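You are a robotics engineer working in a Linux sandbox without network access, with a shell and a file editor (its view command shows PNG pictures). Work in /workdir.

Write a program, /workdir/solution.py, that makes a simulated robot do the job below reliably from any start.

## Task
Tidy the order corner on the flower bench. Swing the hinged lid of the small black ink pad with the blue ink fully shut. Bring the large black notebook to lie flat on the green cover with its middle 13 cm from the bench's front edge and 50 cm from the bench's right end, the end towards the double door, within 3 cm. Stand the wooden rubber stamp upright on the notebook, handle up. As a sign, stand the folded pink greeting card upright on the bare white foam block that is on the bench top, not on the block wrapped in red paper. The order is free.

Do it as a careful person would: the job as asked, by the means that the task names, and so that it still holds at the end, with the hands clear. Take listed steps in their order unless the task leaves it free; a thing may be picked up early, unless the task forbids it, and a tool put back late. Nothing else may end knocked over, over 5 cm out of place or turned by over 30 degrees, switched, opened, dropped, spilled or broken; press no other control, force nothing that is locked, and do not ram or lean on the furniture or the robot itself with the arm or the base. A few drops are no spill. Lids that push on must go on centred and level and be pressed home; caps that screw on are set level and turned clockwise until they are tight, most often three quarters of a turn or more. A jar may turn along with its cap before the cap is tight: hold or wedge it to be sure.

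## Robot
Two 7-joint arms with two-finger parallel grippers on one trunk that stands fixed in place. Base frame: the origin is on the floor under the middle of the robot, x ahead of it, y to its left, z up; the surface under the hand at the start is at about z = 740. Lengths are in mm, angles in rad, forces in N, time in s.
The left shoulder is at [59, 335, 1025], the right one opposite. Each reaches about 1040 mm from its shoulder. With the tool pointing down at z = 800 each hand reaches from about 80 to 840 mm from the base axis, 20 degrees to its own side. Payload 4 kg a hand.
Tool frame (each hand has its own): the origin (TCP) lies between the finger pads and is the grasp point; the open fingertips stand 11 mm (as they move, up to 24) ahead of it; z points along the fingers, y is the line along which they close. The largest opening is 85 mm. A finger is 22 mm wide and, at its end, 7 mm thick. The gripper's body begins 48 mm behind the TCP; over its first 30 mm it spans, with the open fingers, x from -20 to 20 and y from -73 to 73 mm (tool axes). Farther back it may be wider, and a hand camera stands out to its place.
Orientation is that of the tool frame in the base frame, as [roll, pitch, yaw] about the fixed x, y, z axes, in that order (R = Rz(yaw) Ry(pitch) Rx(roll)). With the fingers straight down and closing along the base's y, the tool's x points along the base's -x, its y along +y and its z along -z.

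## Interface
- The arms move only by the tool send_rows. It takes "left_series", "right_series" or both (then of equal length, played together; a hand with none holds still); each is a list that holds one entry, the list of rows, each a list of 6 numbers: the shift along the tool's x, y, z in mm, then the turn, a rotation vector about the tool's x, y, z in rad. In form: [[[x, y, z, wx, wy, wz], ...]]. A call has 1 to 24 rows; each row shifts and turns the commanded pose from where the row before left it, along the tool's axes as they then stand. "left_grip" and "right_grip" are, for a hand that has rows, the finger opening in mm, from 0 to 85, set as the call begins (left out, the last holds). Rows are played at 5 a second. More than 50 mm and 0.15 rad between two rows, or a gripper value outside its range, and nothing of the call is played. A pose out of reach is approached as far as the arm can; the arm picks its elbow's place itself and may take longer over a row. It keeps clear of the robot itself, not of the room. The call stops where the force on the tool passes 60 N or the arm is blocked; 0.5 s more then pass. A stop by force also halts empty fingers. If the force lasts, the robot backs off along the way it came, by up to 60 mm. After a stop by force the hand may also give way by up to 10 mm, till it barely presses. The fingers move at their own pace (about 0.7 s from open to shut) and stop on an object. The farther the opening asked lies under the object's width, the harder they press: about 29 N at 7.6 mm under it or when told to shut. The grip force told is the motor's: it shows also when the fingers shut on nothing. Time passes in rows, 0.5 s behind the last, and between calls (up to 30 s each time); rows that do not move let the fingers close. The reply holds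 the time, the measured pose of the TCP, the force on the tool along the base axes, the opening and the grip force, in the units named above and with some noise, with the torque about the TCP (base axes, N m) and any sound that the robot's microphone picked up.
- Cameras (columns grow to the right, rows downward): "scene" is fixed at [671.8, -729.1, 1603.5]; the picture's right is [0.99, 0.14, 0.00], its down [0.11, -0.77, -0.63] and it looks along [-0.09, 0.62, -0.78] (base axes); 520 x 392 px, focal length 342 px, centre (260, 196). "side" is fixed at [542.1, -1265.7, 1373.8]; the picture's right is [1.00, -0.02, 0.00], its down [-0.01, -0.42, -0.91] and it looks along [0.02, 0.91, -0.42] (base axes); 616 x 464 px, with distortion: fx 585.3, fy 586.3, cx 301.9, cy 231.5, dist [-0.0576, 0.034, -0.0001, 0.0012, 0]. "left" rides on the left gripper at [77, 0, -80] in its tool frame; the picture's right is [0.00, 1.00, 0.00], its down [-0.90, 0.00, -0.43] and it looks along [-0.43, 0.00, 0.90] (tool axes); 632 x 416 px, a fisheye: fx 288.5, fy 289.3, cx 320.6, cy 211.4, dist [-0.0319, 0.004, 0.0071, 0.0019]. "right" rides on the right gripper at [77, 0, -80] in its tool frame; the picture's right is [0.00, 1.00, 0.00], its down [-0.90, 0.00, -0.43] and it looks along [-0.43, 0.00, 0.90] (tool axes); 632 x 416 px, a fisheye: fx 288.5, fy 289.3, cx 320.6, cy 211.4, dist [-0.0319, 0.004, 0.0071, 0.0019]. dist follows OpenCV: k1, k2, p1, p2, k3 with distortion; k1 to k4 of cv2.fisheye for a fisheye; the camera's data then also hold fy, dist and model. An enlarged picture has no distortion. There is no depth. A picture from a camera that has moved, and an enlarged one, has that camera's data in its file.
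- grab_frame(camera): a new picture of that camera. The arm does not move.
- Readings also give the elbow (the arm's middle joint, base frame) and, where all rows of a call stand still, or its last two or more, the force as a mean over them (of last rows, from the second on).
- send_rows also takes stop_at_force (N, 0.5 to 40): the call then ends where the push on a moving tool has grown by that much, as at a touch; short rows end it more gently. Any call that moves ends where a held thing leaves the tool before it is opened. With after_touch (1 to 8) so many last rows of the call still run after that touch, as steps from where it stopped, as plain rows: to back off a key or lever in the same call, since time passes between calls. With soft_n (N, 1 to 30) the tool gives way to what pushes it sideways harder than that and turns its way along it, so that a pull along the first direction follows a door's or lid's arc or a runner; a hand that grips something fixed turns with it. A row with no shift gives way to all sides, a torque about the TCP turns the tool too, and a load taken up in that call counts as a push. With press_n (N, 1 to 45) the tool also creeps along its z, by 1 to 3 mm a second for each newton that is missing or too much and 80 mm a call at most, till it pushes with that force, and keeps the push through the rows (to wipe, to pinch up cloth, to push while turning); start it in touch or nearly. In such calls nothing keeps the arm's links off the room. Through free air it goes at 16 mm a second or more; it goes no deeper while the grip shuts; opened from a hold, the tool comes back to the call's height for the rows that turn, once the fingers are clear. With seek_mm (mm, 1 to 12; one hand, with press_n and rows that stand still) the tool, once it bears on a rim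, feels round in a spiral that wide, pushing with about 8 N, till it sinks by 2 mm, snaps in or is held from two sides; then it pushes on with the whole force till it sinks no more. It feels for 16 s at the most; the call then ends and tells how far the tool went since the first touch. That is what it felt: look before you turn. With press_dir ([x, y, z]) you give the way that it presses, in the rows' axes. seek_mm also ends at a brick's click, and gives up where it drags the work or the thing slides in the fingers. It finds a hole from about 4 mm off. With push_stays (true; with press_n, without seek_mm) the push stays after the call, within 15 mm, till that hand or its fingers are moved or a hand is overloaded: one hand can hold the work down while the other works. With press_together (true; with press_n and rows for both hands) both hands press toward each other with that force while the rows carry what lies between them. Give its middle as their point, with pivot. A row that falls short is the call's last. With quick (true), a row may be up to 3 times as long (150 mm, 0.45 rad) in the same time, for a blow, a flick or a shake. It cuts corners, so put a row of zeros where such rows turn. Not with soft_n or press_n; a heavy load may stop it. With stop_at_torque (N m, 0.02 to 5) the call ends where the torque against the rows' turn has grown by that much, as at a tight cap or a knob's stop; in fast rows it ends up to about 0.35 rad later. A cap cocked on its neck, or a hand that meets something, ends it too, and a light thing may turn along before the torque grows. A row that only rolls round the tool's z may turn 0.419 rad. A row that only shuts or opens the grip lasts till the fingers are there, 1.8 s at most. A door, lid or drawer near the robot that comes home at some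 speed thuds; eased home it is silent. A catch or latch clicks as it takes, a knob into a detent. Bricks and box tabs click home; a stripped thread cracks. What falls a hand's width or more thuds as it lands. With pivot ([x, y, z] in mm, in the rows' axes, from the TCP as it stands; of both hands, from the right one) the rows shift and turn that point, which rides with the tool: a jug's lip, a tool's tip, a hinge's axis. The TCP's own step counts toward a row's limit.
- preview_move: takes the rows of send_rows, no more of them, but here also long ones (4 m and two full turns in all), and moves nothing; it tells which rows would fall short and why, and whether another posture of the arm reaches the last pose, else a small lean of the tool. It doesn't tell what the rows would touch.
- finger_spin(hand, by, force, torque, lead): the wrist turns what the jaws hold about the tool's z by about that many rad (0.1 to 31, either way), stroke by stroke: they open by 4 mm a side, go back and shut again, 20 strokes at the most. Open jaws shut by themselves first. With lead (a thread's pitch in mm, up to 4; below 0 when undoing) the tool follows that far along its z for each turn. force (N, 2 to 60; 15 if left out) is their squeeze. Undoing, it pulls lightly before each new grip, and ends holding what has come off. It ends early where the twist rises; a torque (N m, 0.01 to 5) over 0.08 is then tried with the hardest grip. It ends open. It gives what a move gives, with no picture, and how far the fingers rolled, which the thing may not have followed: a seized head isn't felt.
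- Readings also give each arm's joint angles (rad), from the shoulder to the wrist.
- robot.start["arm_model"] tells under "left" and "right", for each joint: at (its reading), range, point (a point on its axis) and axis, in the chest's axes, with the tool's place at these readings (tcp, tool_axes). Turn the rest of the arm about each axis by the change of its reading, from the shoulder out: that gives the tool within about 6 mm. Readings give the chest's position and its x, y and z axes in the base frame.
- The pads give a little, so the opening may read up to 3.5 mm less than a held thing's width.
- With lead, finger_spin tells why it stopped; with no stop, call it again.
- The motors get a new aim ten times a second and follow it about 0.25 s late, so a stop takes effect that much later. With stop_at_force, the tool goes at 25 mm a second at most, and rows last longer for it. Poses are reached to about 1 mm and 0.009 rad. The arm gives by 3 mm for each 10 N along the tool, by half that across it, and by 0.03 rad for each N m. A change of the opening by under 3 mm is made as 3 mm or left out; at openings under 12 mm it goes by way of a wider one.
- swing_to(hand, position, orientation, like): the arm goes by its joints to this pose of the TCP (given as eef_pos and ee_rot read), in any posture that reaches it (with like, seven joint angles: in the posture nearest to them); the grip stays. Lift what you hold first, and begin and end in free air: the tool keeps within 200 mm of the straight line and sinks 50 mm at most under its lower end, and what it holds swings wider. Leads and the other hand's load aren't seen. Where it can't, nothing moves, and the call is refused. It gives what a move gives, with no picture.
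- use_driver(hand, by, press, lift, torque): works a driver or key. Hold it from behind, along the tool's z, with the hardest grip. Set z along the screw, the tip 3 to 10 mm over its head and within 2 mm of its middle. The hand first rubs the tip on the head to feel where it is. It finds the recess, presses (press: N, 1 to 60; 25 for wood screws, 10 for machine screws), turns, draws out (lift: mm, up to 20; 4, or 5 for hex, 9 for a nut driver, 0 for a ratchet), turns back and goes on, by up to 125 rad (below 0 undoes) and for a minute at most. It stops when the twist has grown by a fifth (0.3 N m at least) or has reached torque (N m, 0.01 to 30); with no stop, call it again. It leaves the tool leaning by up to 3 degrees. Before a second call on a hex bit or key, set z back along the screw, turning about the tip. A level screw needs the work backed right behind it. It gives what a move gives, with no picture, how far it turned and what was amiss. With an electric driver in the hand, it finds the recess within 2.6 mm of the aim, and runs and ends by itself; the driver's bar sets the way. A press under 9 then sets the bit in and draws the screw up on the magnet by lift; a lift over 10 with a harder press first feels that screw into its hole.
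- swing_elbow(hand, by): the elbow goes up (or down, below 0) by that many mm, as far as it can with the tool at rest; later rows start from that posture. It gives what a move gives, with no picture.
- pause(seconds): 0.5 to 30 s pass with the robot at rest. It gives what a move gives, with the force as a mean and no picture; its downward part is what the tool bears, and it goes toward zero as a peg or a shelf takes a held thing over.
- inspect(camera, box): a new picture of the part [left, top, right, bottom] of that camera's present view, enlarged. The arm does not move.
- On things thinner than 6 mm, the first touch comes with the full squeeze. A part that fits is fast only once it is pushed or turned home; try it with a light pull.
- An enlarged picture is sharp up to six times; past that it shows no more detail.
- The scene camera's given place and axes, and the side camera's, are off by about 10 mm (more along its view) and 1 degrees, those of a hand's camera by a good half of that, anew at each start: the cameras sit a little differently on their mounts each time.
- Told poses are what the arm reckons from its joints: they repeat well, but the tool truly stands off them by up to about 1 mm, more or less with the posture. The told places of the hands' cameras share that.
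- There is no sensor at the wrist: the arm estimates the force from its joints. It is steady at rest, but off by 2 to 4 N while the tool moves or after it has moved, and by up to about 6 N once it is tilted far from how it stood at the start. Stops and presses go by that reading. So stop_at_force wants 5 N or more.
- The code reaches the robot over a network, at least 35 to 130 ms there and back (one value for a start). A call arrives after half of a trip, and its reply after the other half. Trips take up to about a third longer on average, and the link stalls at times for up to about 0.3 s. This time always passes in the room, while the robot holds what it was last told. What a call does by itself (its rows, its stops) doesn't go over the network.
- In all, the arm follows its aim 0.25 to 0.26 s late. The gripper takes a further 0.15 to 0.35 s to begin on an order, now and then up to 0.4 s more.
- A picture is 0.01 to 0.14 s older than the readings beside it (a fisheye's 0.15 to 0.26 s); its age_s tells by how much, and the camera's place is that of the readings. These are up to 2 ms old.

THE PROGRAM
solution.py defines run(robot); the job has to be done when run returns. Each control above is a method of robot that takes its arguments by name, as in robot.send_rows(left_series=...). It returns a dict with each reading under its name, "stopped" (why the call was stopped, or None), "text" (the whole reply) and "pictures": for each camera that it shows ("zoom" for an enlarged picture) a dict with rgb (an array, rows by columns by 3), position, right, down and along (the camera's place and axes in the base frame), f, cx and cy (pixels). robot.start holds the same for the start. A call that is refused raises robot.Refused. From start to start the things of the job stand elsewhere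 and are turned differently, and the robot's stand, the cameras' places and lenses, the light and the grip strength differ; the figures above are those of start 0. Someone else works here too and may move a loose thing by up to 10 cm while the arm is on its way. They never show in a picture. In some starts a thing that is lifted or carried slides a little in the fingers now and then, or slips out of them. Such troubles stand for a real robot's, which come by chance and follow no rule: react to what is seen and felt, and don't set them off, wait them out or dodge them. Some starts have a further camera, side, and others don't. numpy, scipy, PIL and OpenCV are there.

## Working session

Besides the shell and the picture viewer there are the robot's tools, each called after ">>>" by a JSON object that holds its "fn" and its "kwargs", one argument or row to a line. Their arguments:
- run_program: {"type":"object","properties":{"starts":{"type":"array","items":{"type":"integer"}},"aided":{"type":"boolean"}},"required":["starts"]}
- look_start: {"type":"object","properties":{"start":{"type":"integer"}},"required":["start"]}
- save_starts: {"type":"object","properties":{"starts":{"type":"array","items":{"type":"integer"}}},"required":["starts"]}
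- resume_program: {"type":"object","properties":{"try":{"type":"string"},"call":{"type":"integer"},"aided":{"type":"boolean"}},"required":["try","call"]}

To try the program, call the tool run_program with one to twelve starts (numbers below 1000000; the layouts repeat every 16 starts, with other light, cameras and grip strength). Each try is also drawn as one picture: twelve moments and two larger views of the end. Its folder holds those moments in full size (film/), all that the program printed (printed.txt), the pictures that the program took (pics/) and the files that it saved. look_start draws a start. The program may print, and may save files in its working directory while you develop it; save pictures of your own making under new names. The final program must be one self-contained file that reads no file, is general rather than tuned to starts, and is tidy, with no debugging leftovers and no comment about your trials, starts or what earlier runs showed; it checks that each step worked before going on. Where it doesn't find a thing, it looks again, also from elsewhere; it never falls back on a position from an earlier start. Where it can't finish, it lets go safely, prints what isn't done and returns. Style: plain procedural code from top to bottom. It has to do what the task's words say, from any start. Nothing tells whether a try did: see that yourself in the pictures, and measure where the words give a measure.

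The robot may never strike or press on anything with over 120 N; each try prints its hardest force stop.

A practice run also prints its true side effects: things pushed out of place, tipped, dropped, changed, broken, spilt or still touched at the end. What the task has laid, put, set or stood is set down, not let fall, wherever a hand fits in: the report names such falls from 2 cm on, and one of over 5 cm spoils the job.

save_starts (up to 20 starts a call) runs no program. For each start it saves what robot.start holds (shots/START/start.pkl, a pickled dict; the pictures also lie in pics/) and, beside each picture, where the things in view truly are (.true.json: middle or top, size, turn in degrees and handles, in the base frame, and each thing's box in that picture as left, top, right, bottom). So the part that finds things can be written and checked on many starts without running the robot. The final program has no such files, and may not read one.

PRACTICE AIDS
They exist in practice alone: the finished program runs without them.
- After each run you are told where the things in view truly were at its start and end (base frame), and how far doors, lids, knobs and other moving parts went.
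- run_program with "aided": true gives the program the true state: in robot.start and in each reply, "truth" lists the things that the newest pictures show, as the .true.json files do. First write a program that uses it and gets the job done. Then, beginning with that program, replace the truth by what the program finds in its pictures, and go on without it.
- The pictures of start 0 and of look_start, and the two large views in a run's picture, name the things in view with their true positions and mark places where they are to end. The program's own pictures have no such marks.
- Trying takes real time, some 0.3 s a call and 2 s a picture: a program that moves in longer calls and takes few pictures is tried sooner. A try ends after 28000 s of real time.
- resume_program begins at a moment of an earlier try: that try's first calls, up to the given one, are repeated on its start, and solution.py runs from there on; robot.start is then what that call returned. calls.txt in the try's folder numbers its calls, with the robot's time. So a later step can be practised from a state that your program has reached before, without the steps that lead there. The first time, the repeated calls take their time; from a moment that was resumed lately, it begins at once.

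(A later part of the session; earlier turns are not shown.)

```bash
cd /workdir && ls && cat mk.sh && wc -l p*.py solution.py && ls runs/021_start225 && cat runs/021_start225/trace.txt | head -80 && cat runs/021_start225/printed.txt
```

```text
cal.py
cam.py
chk.py
col.py
dr.sh
dry1.txt
ev.py
ex1.py
ex2.py
ex3.py
ex4.py
hv_a.py
hv_b.py
hv_c.py
hv_d.py
kin.py
lib0.py
mk.sh
mont.py
off.py
old
p1_base.py
p2_see.py
p3_jobs.py
p4_dev.py
p5_drop.py
p5_resume.py
pics
runs
shots
shots.pkl
show.sh
solution.py
start0
t1.py
t2.py
t3.py
t4.py
t5.py
t_col.py
t_col2.py
t_dry.py
t_hold.py
t_hold2.py
t_like.py
t_map.py
t_margin.py
t_plan.py
t_see.py
t_shot1.py
t_shots.py
tr.py
tt.sh
v
wb.py
cd /workdir
if [ "$1" = final ]; then cat p1_base.py p2_see.py p3_jobs.py > solution.py; else cat p1_base.py p2_see.py p3_jobs.py p4_dev.py > solution.py; fi
python3 -m pyflakes solution.py 2>/dev/null | grep -v redefinition; python3 -c "import ast;ast.parse(open('solution.py').read())"; wc -l solution.py
   380 p1_base.py
   417 p2_see.py
   523 p3_jobs.py
    64 p4_dev.py
    20 p5_drop.py
    15 p5_resume.py
  1384 solution.py
  2803 total
calls.txt
film
film.png
pics
printed.txt
solution.py
trace.txt
views.pkl
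   0.0 #2 rough_bench (394.8 -511.2 740.0 h-0 l0) 
   3.5 #4 travel right to [542.4, -291.8, 980.8] q [-0.32, 0.55, -0.65, 1.44, 0.34, 1.26, 2.77] cost 1.4 of 75 
   7.0 #7 travel right to [502.5, -232.2, 1000.0] q [-0.15, 0.73, -0.68, 1.14, 0.28, 1.72, 2.67] cost 1.3 of 69 
  22.6 #12 travel right to [522.1, -291.8, 960.2] q [-0.13, 0.47, -0.32, 1.57, 0.16, 1.14, -1.45] cost 1.2 of 108 
  28.1 #15 travel right to [475.7, -331.6, 945.2] q [-0.2, 0.38, -0.27, 1.76, 0.12, 1.03, -0.29] cost 1.4 of 87 
  28.1 #16 calibrate right True [ 0.1 -3.5 -3.9 -0.2  0.5 -2.4] [1.7s]
  32.7 #18 travel left to [544.8, 178.3, 980.2] q [-0.06, 0.61, -0.63, 1.35, 0.36, 1.3, 2.57] cost 1.1 of 81 
  36.2 #21 travel left to [504.5, 118.1, 1000.3] q [0.09, 0.81, -0.67, 0.98, 0.26, 1.76, 2.5] cost 1.4 of 79 
  43.8 #24 travel left to [525.2, 178.1, 960.4] q [-0.06, 0.58, -0.62, 1.46, 0.34, 1.21, 0.63] cost 1.2 of 99 
  49.0 #27 travel left to [479.5, 217.9, 945.3] q [-0.21, 0.49, -0.68, 1.68, 0.34, 1.09, -0.39] cost 1.4 of 90 
  49.0 #28 calibrate left False [0. 0. 0. 0. 0. 0.] 
  56.8 #30 travel left to [559.0, 127.3, 949.8] q [-0.1, 0.78, -0.8, 1.25, 0.37, 1.31, 1.48] cost 1.3 of 108 
  56.8 #31 calibrate left False [0. 0. 0. 0. 0. 0.] 
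  67.7 #34 travel left to [509.4, 218.1, 969.8] q [-0.06, 0.48, -0.46, 1.55, 0.22, 1.17, -1.12] cost 1.1 of 114 
  67.7 #35 calibrate left False [0. 0. 0. 0. 0. 0.] 
  81.3 #38 travel left to [539.4, 237.9, 950.6] q [-0.19, 0.75, -0.6, 1.22, 0.23, 1.48, 2.43] cost 1.3 of 86 
  81.3 #39 calibrate left False [0. 0. 0. 0. 0. 0.] 
  91.6 #42 travel left to [508.8, 108.1, 960.1] q [0.1, 0.46, -0.49, 1.63, 0.22, 0.93, 0.06] cost 1.2 of 93 
  91.6 #43 calibrate left False [0. 0. 0. 0. 0. 0.] 
  91.6 #43 !!!! TROUBLE the left camera could not be calibrated 
  91.6 #43 attempt survey -> None [6.2s]
  91.6 #43 attempt withdraw -> None 
  91.6 #45 rough_bench (397.0 -514.0 740.0 h0 l0) 
 104.5 #48 travel right to [542.8, -293.7, 980.4] q [-0.33, 0.56, -0.66, 1.45, 0.35, 1.25, 2.78] cost 1.4 of 81 
 108.1 #51 travel right to [503.0, -233.8, 999.9] q [-0.15, 0.73, -0.67, 1.14, 0.28, 1.72, 2.68] cost 1.3 of 68 
 124.4 #56 travel right to [523.0, -294.5, 960.6] q [-0.42, 0.57, -0.78, 1.55, 0.42, 1.2, -1.67] cost 1.2 of 111 
 130.6 #59 travel right to [476.7, -333.9, 944.9] q [-0.2, 0.38, -0.26, 1.75, 0.12, 1.03, -0.28] cost 1.4 of 84 
 130.6 #60 calibrate right True [ 0.5 -3.9 -4.3 -0.5  0.2 -2.4] [1.6s]
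 142.3 #63 travel left to [543.1, 176.1, 980.0] q [-0.06, 0.61, -0.65, 1.36, 0.37, 1.3, 2.55] cost 1.1 of 84 
 145.8 #66 travel left to [503.1, 115.9, 999.8] q [0.1, 0.81, -0.65, 0.98, 0.25, 1.76, 2.5] cost 1.4 of 81 
 153.3 #69 travel left to [523.1, 175.7, 960.2] q [-0.05, 0.57, -0.6, 1.47, 0.33, 1.21, 0.62] cost 1.2 of 99 
 157.9 #72 travel left to [477.2, 216.3, 945.3] q [0.02, 0.42, -0.34, 1.7, 0.16, 1.05, -0.24] cost 1.4 of 90 
 157.9 #73 calibrate left False [0. 0. 0. 0. 0. 0.] 
 165.8 #75 travel left to [557.2, 126.6, 949.8] q [0.06, 0.69, -0.44, 1.26, 0.1, 1.26, 1.66] cost 1.3 of 107 
 165.8 #76 calibrate left False [0. 0. 0. 0. 0. 0.] 
 177.3 #79 travel left to [507.1, 215.9, 969.7] q [-0.06, 0.47, -0.47, 1.56, 0.22, 1.16, -1.14] cost 1.1 of 114 
 177.3 #80 calibrate left False [0. 0. 0. 0. 0. 0.] 
 191.0 #83 travel left to [537.1, 236.0, 950.2] q [-0.18, 0.75, -0.6, 1.23, 0.24, 1.48, 2.42] cost 1.3 of 86 
 191.0 #84 calibrate left False [0. 0. 0. 0. 0. 0.] 
 201.6 #87 travel left to [507.0, 105.9, 960.0] q [0.09, 0.47, -0.5, 1.62, 0.24, 0.95, 0.05] cost 1.2 of 93 
 201.6 #88 calibrate left False [0. 0. 0. 0. 0. 0.] 
 201.6 #88 !!!! TROUBLE the left camera could not be calibrated 
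 201.6 #88 attempt survey -> None [6.2s]
 201.6 #88 attempt withdraw -> None 
 208.9 #90 travel left to [390.2, 330.1, 1089.8] q [0.0, 0.04, 0.0, 1.67, 0.0, 1.42, -1.57] cost 1.1 of 27 
 212.2 #92 travel right to [389.7, -400.4, 1090.1] q [-0.31, 0.06, -0.11, 1.65, 0.01, 1.43, -0.58] cost 1.1 of 34 
 212.2 #94 rough_bench (388.9 -514.4 740.0 h-0 l0) 
 225.3 #97 travel right to [535.4, -294.7, 979.8] q [-0.33, 0.54, -0.64, 1.47, 0.33, 1.24, 2.78] cost 1.4 of 72 
 229.1 #100 travel right to [495.7, -235.0, 999.7] q [-0.16, 0.71, -0.67, 1.18, 0.27, 1.7, 2.68] cost 1.3 of 69 
 245.4 #105 travel right to [515.7, -294.8, 960.2] q [-0.43, 0.56, -0.8, 1.58, 0.42, 1.19, -1.68] cost 1.2 of 111 
 251.2 #108 travel right to [469.5, -334.8, 944.6] q [-0.45, 0.42, -0.6, 1.76, 0.27, 1.04, -0.43] cost 1.4 of 81 
 251.2 #109 calibrate right True [ 0.3 -3.6 -3.8 -0.1  0.4 -2.7] [2.0s]
 269.4 #113 travel left to [537.1, 175.0, 980.1] q [0.11, 0.54, -0.33, 1.39, 0.18, 1.25, 2.69] cost 1.2 of 84 
 272.9 #116 travel left to [496.8, 115.2, 1000.0] q [0.22, 0.74, -0.36, 1.03, 0.07, 1.72, 2.62] cost 1.3 of 83 
 280.4 #119 travel left to [517.2, 175.1, 960.1] q [0.24, 0.49, -0.12, 1.5, 0.06, 1.16, 0.85] cost 1.2 of 99 
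 285.1 #122 travel left to [471.1, 215.9, 944.9] q [0.34, 0.38, 0.11, 1.73, -0.05, 1.03, -0.04] cost 1.4 of 90 
 285.1 #123 calibrate left False [0. 0. 0. 0. 0. 0.] 
 292.8 #125 travel left to [551.1, 125.4, 950.1] q [0.06, 0.67, -0.42, 1.28, 0.09, 1.25, 1.66] cost 1.3 of 108 
 292.8 #126 calibrate left False [0. 0. 0. 0. 0. 0.] 
 304.5 #129 travel left to [501.3, 215.3, 970.0] q [-0.08, 0.47, -0.5, 1.57, 0.24, 1.16, -1.16] cost 1.1 of 114 
 304.5 #130 calibrate left False [0. 0. 0. 0. 0. 0.] 
 318.4 #133 travel left to [531.1, 235.1, 949.3] q [-0.18, 0.73, -0.59, 1.26, 0.23, 1.46, 2.42] cost 1.3 of 87 
 318.4 #134 calibrate left False [0. 0. 0. 0. 0. 0.] 
 329.1 #137 travel left to [500.9, 105.2, 960.2] q [0.1, 0.45, -0.49, 1.64, 0.22, 0.93, 0.05] cost 1.2 of 94 
 329.1 #138 calibrate left False [0. 0. 0. 0. 0. 0.] 
 329.1 #138 !!!! TROUBLE the left camera could not be calibrated 
 329.1 #138 attempt survey -> None [8.2s]
 329.1 #138 attempt withdraw -> None 
 333.4 #140 travel left to [389.7, 329.9, 1090.1] q [-0.06, 0.05, -0.06, 1.67, 0.0, 1.43, 0.0] cost 1.1 of 27 
 338.2 #142 travel right to [389.7, -400.5, 1090.0] q [-0.5, 0.07, -0.3, 1.65, 0.02, 1.42, -1.38] cost 1.1 of 34 
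 338.2 #144 rough_bench (398.1 -515.8 740.0 h0 l0) 
 354.8 #148 travel right to [542.8, -295.6, 980.2] q [-0.34, 0.56, -0.67, 1.44, 0.35, 1.26, 2.78] cost 1.4 of 78 
 358.2 #151 travel right to [502.8, -235.0, 1000.1] q [-0.01, 0.67, -0.35, 1.15, 0.11, 1.69, 2.84] cost 1.6 of 67 
 374.0 #156 travel right to [522.8, -295.0, 959.9] q [0.09, 0.44, 0.02, 1.57, -0.01, 1.13, -1.27] cost 1.2 of 114 
 379.8 #159 travel right to [477.3, -335.3, 945.4] q [0.09, 0.36, 0.14, 1.76, -0.06, 1.02, -0.09] cost 1.4 of 84 
 379.8 #160 calibrate right True [ 0.2 -3.7 -4.3 -0.2  0.6 -3. ] [2.5s]
 392.6 #163 travel left to [540.1, 175.2, 979.6] q [-0.06, 0.6, -0.65, 1.37, 0.37, 1.29, 2.53] cost 1.1 of 87 
 396.1 #166 travel left to [500.4, 114.7, 1000.1] q [0.22, 0.75, -0.36, 1.0, 0.07, 1.73, 2.62] cost 1.3 of 84 
 405.4 #170 travel left to [520.2, 175.2, 959.4] q [-0.21, 0.67, -0.93, 1.47, 0.55, 1.28, 0.44] cost 1.2 of 99 
 410.2 #173 travel left to [474.1, 214.8, 944.6] q [-0.19, 0.48, -0.66, 1.7, 0.32, 1.08, -0.41] cost 1.4 of 90 
survey: the left camera could not be calibrated
survey: the left camera could not be calibrated
survey: the left camera could not be calibrated
survey: the left camera could not be calibrated
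survey: the left camera could not be calibrated
survey: the left camera could not be calibrated
Not done: shut the ink pad's lid; stand the card on the foam block; lay the notebook in its place; stand the stamp on the notebook
t=710 calls=296 pictures=84
```

```bash
cd /workdir && cat p2_see.py
```

```text
# ---------------------------------------------------------------- cameras

def project(view, points):
    local = (np.asarray(points, float) - view["pose"][:3, 3]) @ view["pose"][:3, :3]
    radius = np.hypot(local[..., 0], local[..., 1]) + 1e-9
    angle = np.minimum(np.arctan2(radius, local[..., 2]), 1.5)
    bent = angle * np.polyval([*view["dist"][::-1], 1], angle ** 2)
    return local[..., :2] * (bent / radius)[..., None] * view["focal"] + view["centre"]


def cast(view, pixels, height):
    """Where the rays of these pixels meet a level plane; far away if they do not."""
    flat = (np.asarray(pixels, float) - view["centre"]) / view["focal"]
    bent = np.hypot(flat[..., 0], flat[..., 1]) + 1e-9
    angle = bent
    for _ in range(5):
        angle = bent / np.polyval([*view["dist"][::-1], 1], angle ** 2)
    rays = np.concatenate([flat * (np.sin(angle) / bent)[..., None], np.cos(angle)[..., None]], axis=-1)
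    rays = rays @ view["pose"][:3, :3].T
    return view["pose"][:3, 3] + rays * ((height - view["pose"][2, 3]) / np.minimum(rays[..., 2], -1e-3))[..., None]


def picture(hand):
    """A picture from a hand's camera, with masks of its lens circle and of where the arms may be."""
    shot = call("grab_frame", camera=hand)["pictures"][hand]
    told = shift(*shot["position"])
    told[:3, :3] = Rotation.from_matrix(np.column_stack([shot["right"], shot["down"], shot["along"]])).as_matrix()
    view = {"hand": hand, "rgb": np.asarray(shot["rgb"], np.float32), "told": told, "dist": np.array(shot["dist"]),
            "focal": np.array([shot["f"], shot["fy"]]), "centre": np.array([shot["cx"], shot["cy"]])}
    view = mounted(view, W["mount"][hand])
    view["pixels"] = np.dstack(np.indices(view["rgb"].shape[:2])[::-1])
    view["lens"] = np.linalg.norm((view["pixels"] - view["centre"]) / view["focal"], axis=-1) < 1.05
    arms = np.zeros(view["lens"].shape, np.uint8)
    around = np.array([(x, y, z) for x in (-1, 0, 1) for y in (-1, 0, 1) for z in (-1, 0, 1) if x or y or z])
    around = around / np.linalg.norm(around, axis=1, keepdims=True)
    for side in HANDS:
        centres, radii = arm_balls(side, joints_of(side)[None], gap_of(side))
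        for centre, radius in list(zip(centres[0], radii))[:13 if side == hand else None]:
            if (centre - told[:3, 3]) @ told[:3, 2] > 0:
                rim = project(view, centre + around * (1.15 * radius + 7))
                cv2.fillConvexPoly(arms, cv2.convexHull(rim.astype(np.int32)), 1)
    view["arms"] = arms > 0
    return view


def mounted(view, mount):
    """The view with its camera shifted (mm) and turned (mm at a distance of 300) on its mount."""
    return dict(view, pose=view["told"] @ shift(*mount[:3]) @ spin(mount[3:] / 300))


def from_above(view, corner, size):
    """The view as a map of the bench top at 1 mm a pixel, rows along x, and where that map is valid."""
    grid = np.dstack([*np.indices(size), np.zeros(size)])
    pixels = project(view, apply(corner, grid)).astype(np.float32)
    valid = cv2.remap((view["lens"] & ~view["arms"]).astype(np.float32), pixels, None, cv2.INTER_LINEAR) > 0.99
    return cv2.remap(view["rgb"], pixels, None, cv2.INTER_LINEAR), valid


def cover_mask(top):
    red, green, blue = cv2.split(cv2.GaussianBlur(top, (0, 0), 5))
    return (green * green > 1.4 * red * blue) & (green > 1.08 * red) & (green > 1.08 * blue)


def matched_patches(views, reach_mm, half=32):
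    """Pairs of pixels (view, view, pixel, pixel) that show the same patch of the cover's pattern."""
    corner = shift(280, np.mean([view["pose"][1, 3] for view in views]) - 340, TABLE)
    maps, pairs, edge = [], [], half + reach_mm
    for view in views:
        top, valid = from_above(view, corner, (520, 680))
        grey = np.log(top[..., 0] + top[..., 1] + 30)
        usable = cv2.blur((valid & cover_mask(top)).astype(np.float32), (2 * half + 1,) * 2) > 0.96
        maps.append((cv2.GaussianBlur(grey, (0, 0), 1) - cv2.GaussianBlur(grey, (0, 0), 12), usable))
    for i, j in zip(*np.triu_indices(len(views), 1)):
        for x, y in np.argwhere((maps[i][1] & maps[j][1])[edge:-edge:28, edge:-edge:28]) * 28 + edge:
            likeness = cv2.matchTemplate(maps[j][0][x - edge:x + edge + 1, y - edge:y + edge + 1],
                                         maps[i][0][x - half:x + half + 1, y - half:y + half + 1],
                                         cv2.TM_CCOEFF_NORMED)
            u, v = np.unravel_index(likeness.argmax(), likeness.shape)
            if likeness[u, v] > 0.6 and 0 < min(u, v) and max(u, v) < 2 * reach_mm:
                fine = [(c - a) / (4 * b - 2 * a - 2 * c + 1e-9)
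                        for a, b, c in (likeness[u - 1:u + 2, v], likeness[u, v - 1:v + 2])]
                found = (x + u + fine[0] - reach_mm, y + v + fine[1] - reach_mm, 0)
                pairs.append((i, j, *project(views[i], apply(corner, (x, y, 0))),
                              *project(views[j], apply(corner, found))))
    return np.array(pairs).reshape(-1, 6)


def mount_misfit(mount, views, pairs):
    places = np.zeros((2, len(pairs), 3))
    for i, view in enumerate(views):
        for k in (0, 1):
            rows = pairs[:, k] == i
            places[k, rows] = cast(mounted(view, mount), pairs[rows, 2 + 2 * k:4 + 2 * k], TABLE)
    return np.r_[(places[0] - places[1])[:, :2].ravel(), mount / 10]


def calibrate(hand, views):
    """Find how the camera sits on its mount, and its colour cast, from overlapping views of the cover."""
    mount = np.zeros(6)
    for reach_mm in (28, 12, 5):
        pairs = matched_patches([mounted(view, mount) for view in views], reach_mm)
        if len(pairs) < 15:
            return False
        for scale in (4, 1):
            result = least_squares(mount_misfit, mount, args=(views, pairs), loss="cauchy", f_scale=scale)
            mount = result.x
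    agreeing = pairs[np.hypot(*result.fun[:-6].reshape(-1, 2).T) < 1.2]
    if len(agreeing) < 0.8 * len(pairs) or len(np.unique(agreeing[:, :2], axis=0)) < 3:
        return False
    colours = [cv2.blur(views[int(i)]["rgb"], (21, 21))[int(v), int(u)] for i, _, u, v, _, _ in agreeing[::3]]
    W["gain"][hand] = (COVER_COLOUR / np.median([c / c[1] for c in colours], axis=0)).astype(np.float32)
    W["mount"][hand] = mount
    return True


def colours(hand, rgb):
    """Hue in degrees, saturation and brightness, with the camera's colour cast taken out."""
    gain = W["gain"][hand]
    return cv2.split(cv2.cvtColor(np.minimum(rgb * gain / 255, gain.min()), cv2.COLOR_RGB2HSV))


def opened(mask, width):
    disc = cv2.getStructuringElement(cv2.MORPH_ELLIPSE, (width, width))
    return cv2.morphologyEx(mask.astype(np.uint8), cv2.MORPH_OPEN, disc) > 0


def rough_bench(views):
    """The frame of the green cover's front right corner, x into the bench and y along it."""
    corner, green = shift(250, -750, TABLE), False
    for view in views:
        top, valid = from_above(view, corner, (560, 1300))
        green = green | (valid & cover_mask(top))
    _, labels, stats, _ = cv2.connectedComponentsWithStats(opened(green, 25).astype(np.uint8))
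    spots = np.argwhere((labels > 0) & (stats[labels, cv2.CC_STAT_AREA] > 20000))
    require(len(spots) > 100000, "the green cover is not in view")
    box = cv2.boxPoints(cv2.minAreaRect(spots.astype(np.float32)))
    front = box[np.argsort(box[:, 0])[:2]]
    right, left = front[np.argsort(front[:, 1])]
    return corner @ shift(*right) @ turn("z", np.degrees(np.arctan2(*(right - left) * (1, -1))))


def rim_edge(brown, valid):
    """Points (along, across) where the brown rim ends, going up the rows from the cover's side."""
    points = []
    for column in range(0, brown.shape[1] - 8, 8):
        profile = brown[:, column:column + 8].mean(axis=1) > 0.5
        rows = np.flatnonzero(np.convolve(profile, np.ones(4), "same") == 4)
        if len(rows) and valid[:, column:column + 8].all():
            outside = np.flatnonzero(~profile[:rows[-1]])
            if len(outside) and 5 < rows[-1] - outside[-1] < 22:
                points.append((column + 3.5, outside[-1] + 0.5))
    return points


def measure_bench(views):
    """The frame of the bench's front right corner, from the outer edges of its wooden rim."""
    corner = rough_bench(views) @ shift(-40, -40)
    front, end = [], []
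    for view in views:
        top, valid = from_above(view, corner, (340, 920))
        hue, saturation, _ = colours(view["hand"], cv2.GaussianBlur(top, (0, 0), 0.8))
        brown = (hue > 8) & (hue < 32) & (saturation > 0.36)
        front += rim_edge(brown[:60], valid[:60])
        end += rim_edge(brown.T[:60], valid.T[:60])
    require(len(front) > 30 and len(end) > 12, "the bench's edges are not in view")
    front, end = np.array(front), np.array(end)
    x, y, slope = least_squares(
        lambda p: np.r_[front[:, 1] - p[0] + p[2] * (front[:, 0] - p[1]), end[:, 1] - p[1] - p[2] * (end[:, 0] - p[0])],
        [np.median(front[:, 1]), np.median(end[:, 1]), 0], loss="cauchy", x_scale=(1, 1, 0.003)).x
    return corner @ shift(x, y) @ turn("z", np.degrees(slope))


# ---------------------------------------------------------------- finding things by their outlines

def polygon(corners, pieces=6):
    corners = np.array(corners, float)
    return np.concatenate([np.linspace(a, b, pieces, endpoint=False)
                           for a, b in zip(corners, np.roll(corners, -1, axis=0))])


def box_faces(x, y, bottom, top):
    ring = [(-x / 2, -y / 2), (x / 2, -y / 2), (x / 2, y / 2), (-x / 2, y / 2)]
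    sides = [[(*a, bottom), (*b, bottom), (*b, top), (*a, top)] for a, b in zip(ring, ring[1:] + ring[:1])]
    return [polygon(face) for face in sides + [[(*a, top) for a in ring]]]


def card_panel(side):
    """A panel's frame: the origin at the foot of the spine, x towards its free edge."""
    return shift(SPINE) @ turn("z", side * CARD_HALF_ANGLE)


def stamp_faces():
    profile = [(8.5, 18), (8, 35), (16, 57), (15, 69), (7.5, 78)]
    section = [(r, 0, z) for r, z in profile] + [(-r, 0, z) for r, z in profile[::-1]]
    circle = np.linspace(0, 2 * np.pi, 16, endpoint=False)
    return (box_faces(62, 32, 1, 18) + [apply(turn("z", angle), section) for angle in range(0, 180, 30)]
            + [np.column_stack([r * np.cos(circle), r * np.sin(circle), np.full(16, z)]) for r, z in profile[2:]])


def lid_faces(angle):
    return [apply(shift(*HINGE) @ turn("y", angle) @ shift(-36), face) for face in box_faces(72, 110, 0, 8)]


def foot(name, pose):
    """The height of a thing's lowest point."""
    return apply(pose, np.concatenate(FACES[name]))[:, 2].min() if lean_of(pose) > 1 else pose[2, 3]


def at_rest(name, tipped):
    """The pose of a thing that lies, tipped in this way, around the origin on the plane z = 0."""
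    pose = tipped @ shift(z=-SIZE[name][2] / 2)
    return shift(z=-foot(name, pose)) @ pose


FACES = {
    "card": [apply(card_panel(side), polygon([(0, 0, 0), (CARD_WIDTH, 0, 0), (CARD_WIDTH, 0, CARD_HEIGHT),
                                              (0, 0, CARD_HEIGHT)], 10)) for side in (-1, 1)],
    "stamp": stamp_faces(),
    "notebook": box_faces(150, 210, 0, 13),
    "foam": box_faces(120, 133, 0, 46),
    "pad": box_faces(72, 110, 0, 22),
    "ink": [polygon([(-31, -50, 12), (31, -50, 12), (31, 50, 12), (-31, 50, 12)])],
}
LABELLED_FACES = FACES["stamp"][0:4:2]     # the stamp's long sides bear labels, which look grey in the shade
FALLEN = {
    "card": [at_rest("card", turn("x", 90) @ turn("z", CARD_HALF_ANGLE)), at_rest("card", turn("y", 90))],
    "stamp": [at_rest("stamp", turn("x", 90)), at_rest("stamp", turn("y", 108))],
}


def evidence(view, name):
    """Per pixel: above 0 where it looks like the thing, below 0 where not, 0 where it cannot be told."""
    if name in view:
        return view[name]
    hue, saturation, value = colours(view["hand"], cv2.GaussianBlur(view["rgb"], (0, 0), 0.7))
    depth, length, _ = np.moveaxis(on_bench(cast(view, view["pixels"], TABLE)), -1, 0)
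    cover = (depth > 12) & (depth < COVER_DEPTH) & (length > 16) & (length < COVER_LENGTH)
    plain = cover | ((length > COVER_LENGTH + 30) | ((depth < 0) & (length > 100)))
    grey = (saturation < 0.22) | (saturation * value < 0.035)
    pink = (hue > 320) & (saturation > 0.22) & (value * saturation > 0.05)
    pink |= (hue > 290) & (saturation > 0.1) & (value > 0.72)      # colours pale in strong light
    pink &= (hue < 357) & (saturation < 0.72)
    unknown = ~view["lens"] | (view["arms"] & grey)
    dot = int(1500 / max(130, view["pose"][2, 3] - TABLE)) | 1
    if name == "card":
        like = pink
    elif name == "stamp":
        wood = np.where(value > 0.25, np.abs(hue - 37) < 13, (np.abs(hue - 36) < 9) & (value > 0.07))
        wood &= (saturation > 0.27) & (saturation < 0.74)
        wood |= (value > 0.8) & (np.abs(hue - 44) < 20) & (saturation > 0.2)
        rubber = ((hue > 345) | (hue < 25)) & (saturation > 0.45) & (value > 0.1) & cover & ~pink
        label = ~opened(~((saturation < 0.3) & (value > 0.62) & cover), 2 * dot + 1)
        like, unknown = opened(wood | rubber | label, dot + 2), unknown | label
    elif name == "ink":
        like = (hue > 210) & (hue < 250) & (saturation > 0.35) & (value > 0.2)
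    elif name == "foam":
        like = (saturation < 0.2) & (value > 0.68)
        unknown, plain = unknown | pink | ((saturation < 0.3) & ~like), True
    else:
        like = opened(grey & (value > 0.13), dot)
        unknown = unknown | ~cover
    for other, pose in W["things"].items():
        if name in ("notebook", "pad") and other in ("stamp", "card"):
            unknown = unknown | (outline(view, FACES[other], pose, 3) & ~like)
        if name == "ink" and other == "pad":
            unknown = unknown | (outline(view, lid_faces(W["lid angle"]), pose, 3) & ~like)
        if name == other == "stamp":
            unknown = unknown | (outline(view, LABELLED_FACES, pose, 1) & (saturation < 0.3) & ~like)
    view[name] = np.where(unknown, 0, np.where(like, np.where(plain, 1, 0.5), -1)).astype(np.float32)
    return view[name]


def drawn(view, faces, pose):
    """The faces as a small mask, and the part of the picture that it lies on."""
    pixels = project(view, apply(pose, np.concatenate(faces)))
    limit = view["lens"].shape[::-1]
    low = np.clip(pixels.min(axis=0), 0, np.subtract(limit, 1)).astype(int)
    high = np.clip(pixels.max(axis=0) + 2, low + 1, limit).astype(int)
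    mask = np.zeros((high - low)[::-1], np.uint8)
    corners, first = np.round((pixels - low) * 8).astype(np.int32), 0
    for face in faces:
        cv2.fillPoly(mask, [corners[first:first + len(face)]], 1, shift=3)
        first += len(face)
    return mask > 0, np.s_[low[1]:high[1], low[0]:high[0]]


def outline(view, faces, pose, grown=0):
    mask = np.zeros(view["lens"].shape, np.uint8)
    small, part = drawn(view, faces, pose)
    mask[part] = small
    return cv2.dilate(mask, np.ones((3, 3), np.uint8), iterations=grown) > 0


def overlap(name, views, pose):
    total = 0.0
    for view in views:
        mask, part = drawn(view, FACES[name], pose)
        total += evidence(view, name)[part][mask].sum()
    return total


def likeness(name, views, pose):
    """From 0 to 1: how well the thing at this pose fills its outline and ends at it; -1 if it is hidden."""
    filled = inside = spilt = ring = 0
    for view in views:
        signs, shape = evidence(view, name), outline(view, FACES[name], pose)
        band = outline(view, FACES[name], pose, 7) & ~outline(view, FACES[name], pose, 2)
        core = cv2.erode(shape.astype(np.uint8), np.ones((3, 3), np.uint8)) > 0
        filled, inside = filled + (signs[core] > 0).sum(), inside + (signs[core] != 0).sum()
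        spilt, ring = spilt + (signs[band] == 1).sum(), ring + (np.abs(signs[band]) == 1).sum()
    return -1.0 if inside < 120 or ring < 60 else filled / inside * (1 - spilt / ring)


def climb(score, count, step, finest):
    """The numbers, starting from zeros, at which the score is highest."""
    moves = np.vstack([np.eye(count)] + [np.eye(count)[i] + sign * np.eye(count)[j]
                                        for i in range(count) for j in range(i) for sign in (-1, 1)])
    best = np.zeros(count)
    top = score(best)
    for _ in range(40):
        before = top
        for change in np.vstack([moves, -moves]) * step:
            value = score(best + change)
            if value > top:
                best, top = best + change, value
        if top == before:
            step /= 2
        if step < finest:
            break
    return best


def fit(name, views, pose, step=4.0, finest=0.5, askew=False):
    """Slide and turn a resting thing until its outline fits best; one that may lie askew is also tipped."""
    centre = middle(name, pose)
    cost = sum(outline(view, FACES[name], pose).sum() for view in views) / 800 if askew else 0

    def placed(p):
        x, y, about_z, z, about_x, about_y = np.r_[p, 0, 0, 0][:6]
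        turned = spin(np.array([about_x, about_y, about_z]) * 2 / max(SIZE[name][:2]))
        return shift(*(centre + (x, y, z))) @ turned @ shift(*-centre) @ pose

    return placed(climb(lambda p: overlap(name, views, placed(p)) - cost * np.linalg.norm(p[3:]),
                        6 if askew else 3, step, finest))


def support(name, point):
    """The height of what a card or stamp rests on at this place."""
    for below in ("foam", "notebook", "pad") if name in FALLEN else ():
        if below in W["things"] and box_distance((*point[:2], TABLE + 5), *thing_box(below)) < 0:
            return TABLE + SIZE[below][2]
    return TABLE


def settled(name, pose):
    """The pose, raised or lowered until the thing rests on what is under it."""
    return shift(z=support(name, middle(name, pose)) - foot(name, pose)) @ pose


def may_be_at(name, point):
    """Whether a point is where that thing can be: on the bench's front part, or behind it and left of the paper."""
    depth, length, _ = on_bench(point)
    in_front = -40 < depth < COVER_DEPTH + 10 and -30 < length < BENCH_LENGTH + 40
    behind = 280 < depth < 650 and 520 < length < BENCH_LENGTH + 40
    return {"foam": behind, "card": in_front or behind}.get(name, in_front)


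def sightings(name, view):
    """Centres of the picture's largest blobs that may be the thing, as pixels."""
    signs, face, found = evidence(view, name), np.prod(sorted(SIZE[name])[1:]), {}
    for mask in (signs > 0, signs == 1):
        _, _, stats, centres = cv2.connectedComponentsWithStats(mask.astype(np.uint8))
        for area, pixel in zip(stats[1:, cv2.CC_STAT_AREA], centres[1:]):
            point = cast(view, pixel, TABLE + SIZE[name][2] / 2)
            seen = area * (np.linalg.norm(point - view["pose"][:3, 3]) / view["focal"][0]) ** 2
            if 0.1 * face < seen < 2 * face and may_be_at(name, point):
                if all(np.linalg.norm(pixel - other) > 8 for other in found):
                    found[tuple(pixel)] = seen
    return sorted(found, key=found.get, reverse=True)[:4]


def detect(name, views, rests=(np.eye(4),)):
    """The best fitting pose of a thing anywhere in the views, and its likeness."""
    guesses = []
    for view in views:
        for pixel in sightings(name, view):
            for rest in rests:
                height = middle(name, rest)[2]
                floor = support(name, cast(view, pixel, TABLE + height))
                x, y, _ = cast(view, pixel, floor + height)
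                circle = 360 if name == "card" or fallen(rest) else 180
                for heading in range(0, circle, 30):
                    pose = fit(name, [view], shift(x, y, floor) @ turn("z", heading) @ rest, 12.0, 5.0)
                    if may_be_at(name, middle(name, pose)):
                        guesses.append((overlap(name, views, pose), len(guesses), pose))
    best = (None, 0.0)
    for _, _, pose in sorted(guesses, reverse=True)[:6]:
        pose = fit(name, views, settled(name, fit(name, views, pose)), 2.0)
        if fallen(pose):
            pose = fit(name, views, pose, askew=True)
        if may_be_at(name, middle(name, pose)):
            best = max(best, (pose, likeness(name, views, pose)), key=lambda entry: entry[1])
    return best


def open_lid(views, pose):
    """The ink pad's pose with its x axis towards the black lid, and how far that lid stands open."""
    options = [(pad, angle) for pad in (pose, pose @ turn("z", 180)) for angle in range(50, 151, 10)]
    darkness = np.zeros(len(options))
    for view in views:
        _, saturation, value = colours(view["hand"], cv2.blur(view["rgb"], (5, 5)))
        black = ((saturation < 0.2) | (saturation * value < 0.04)) & (value < 0.7)
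        signs = np.where(black, 1, -1) * (view["lens"] & ~view["arms"])
        darkness += [signs[outline(view, lid_faces(angle), pad)].sum() for pad, angle in options]
    return options[np.argmax(darkness)]
```

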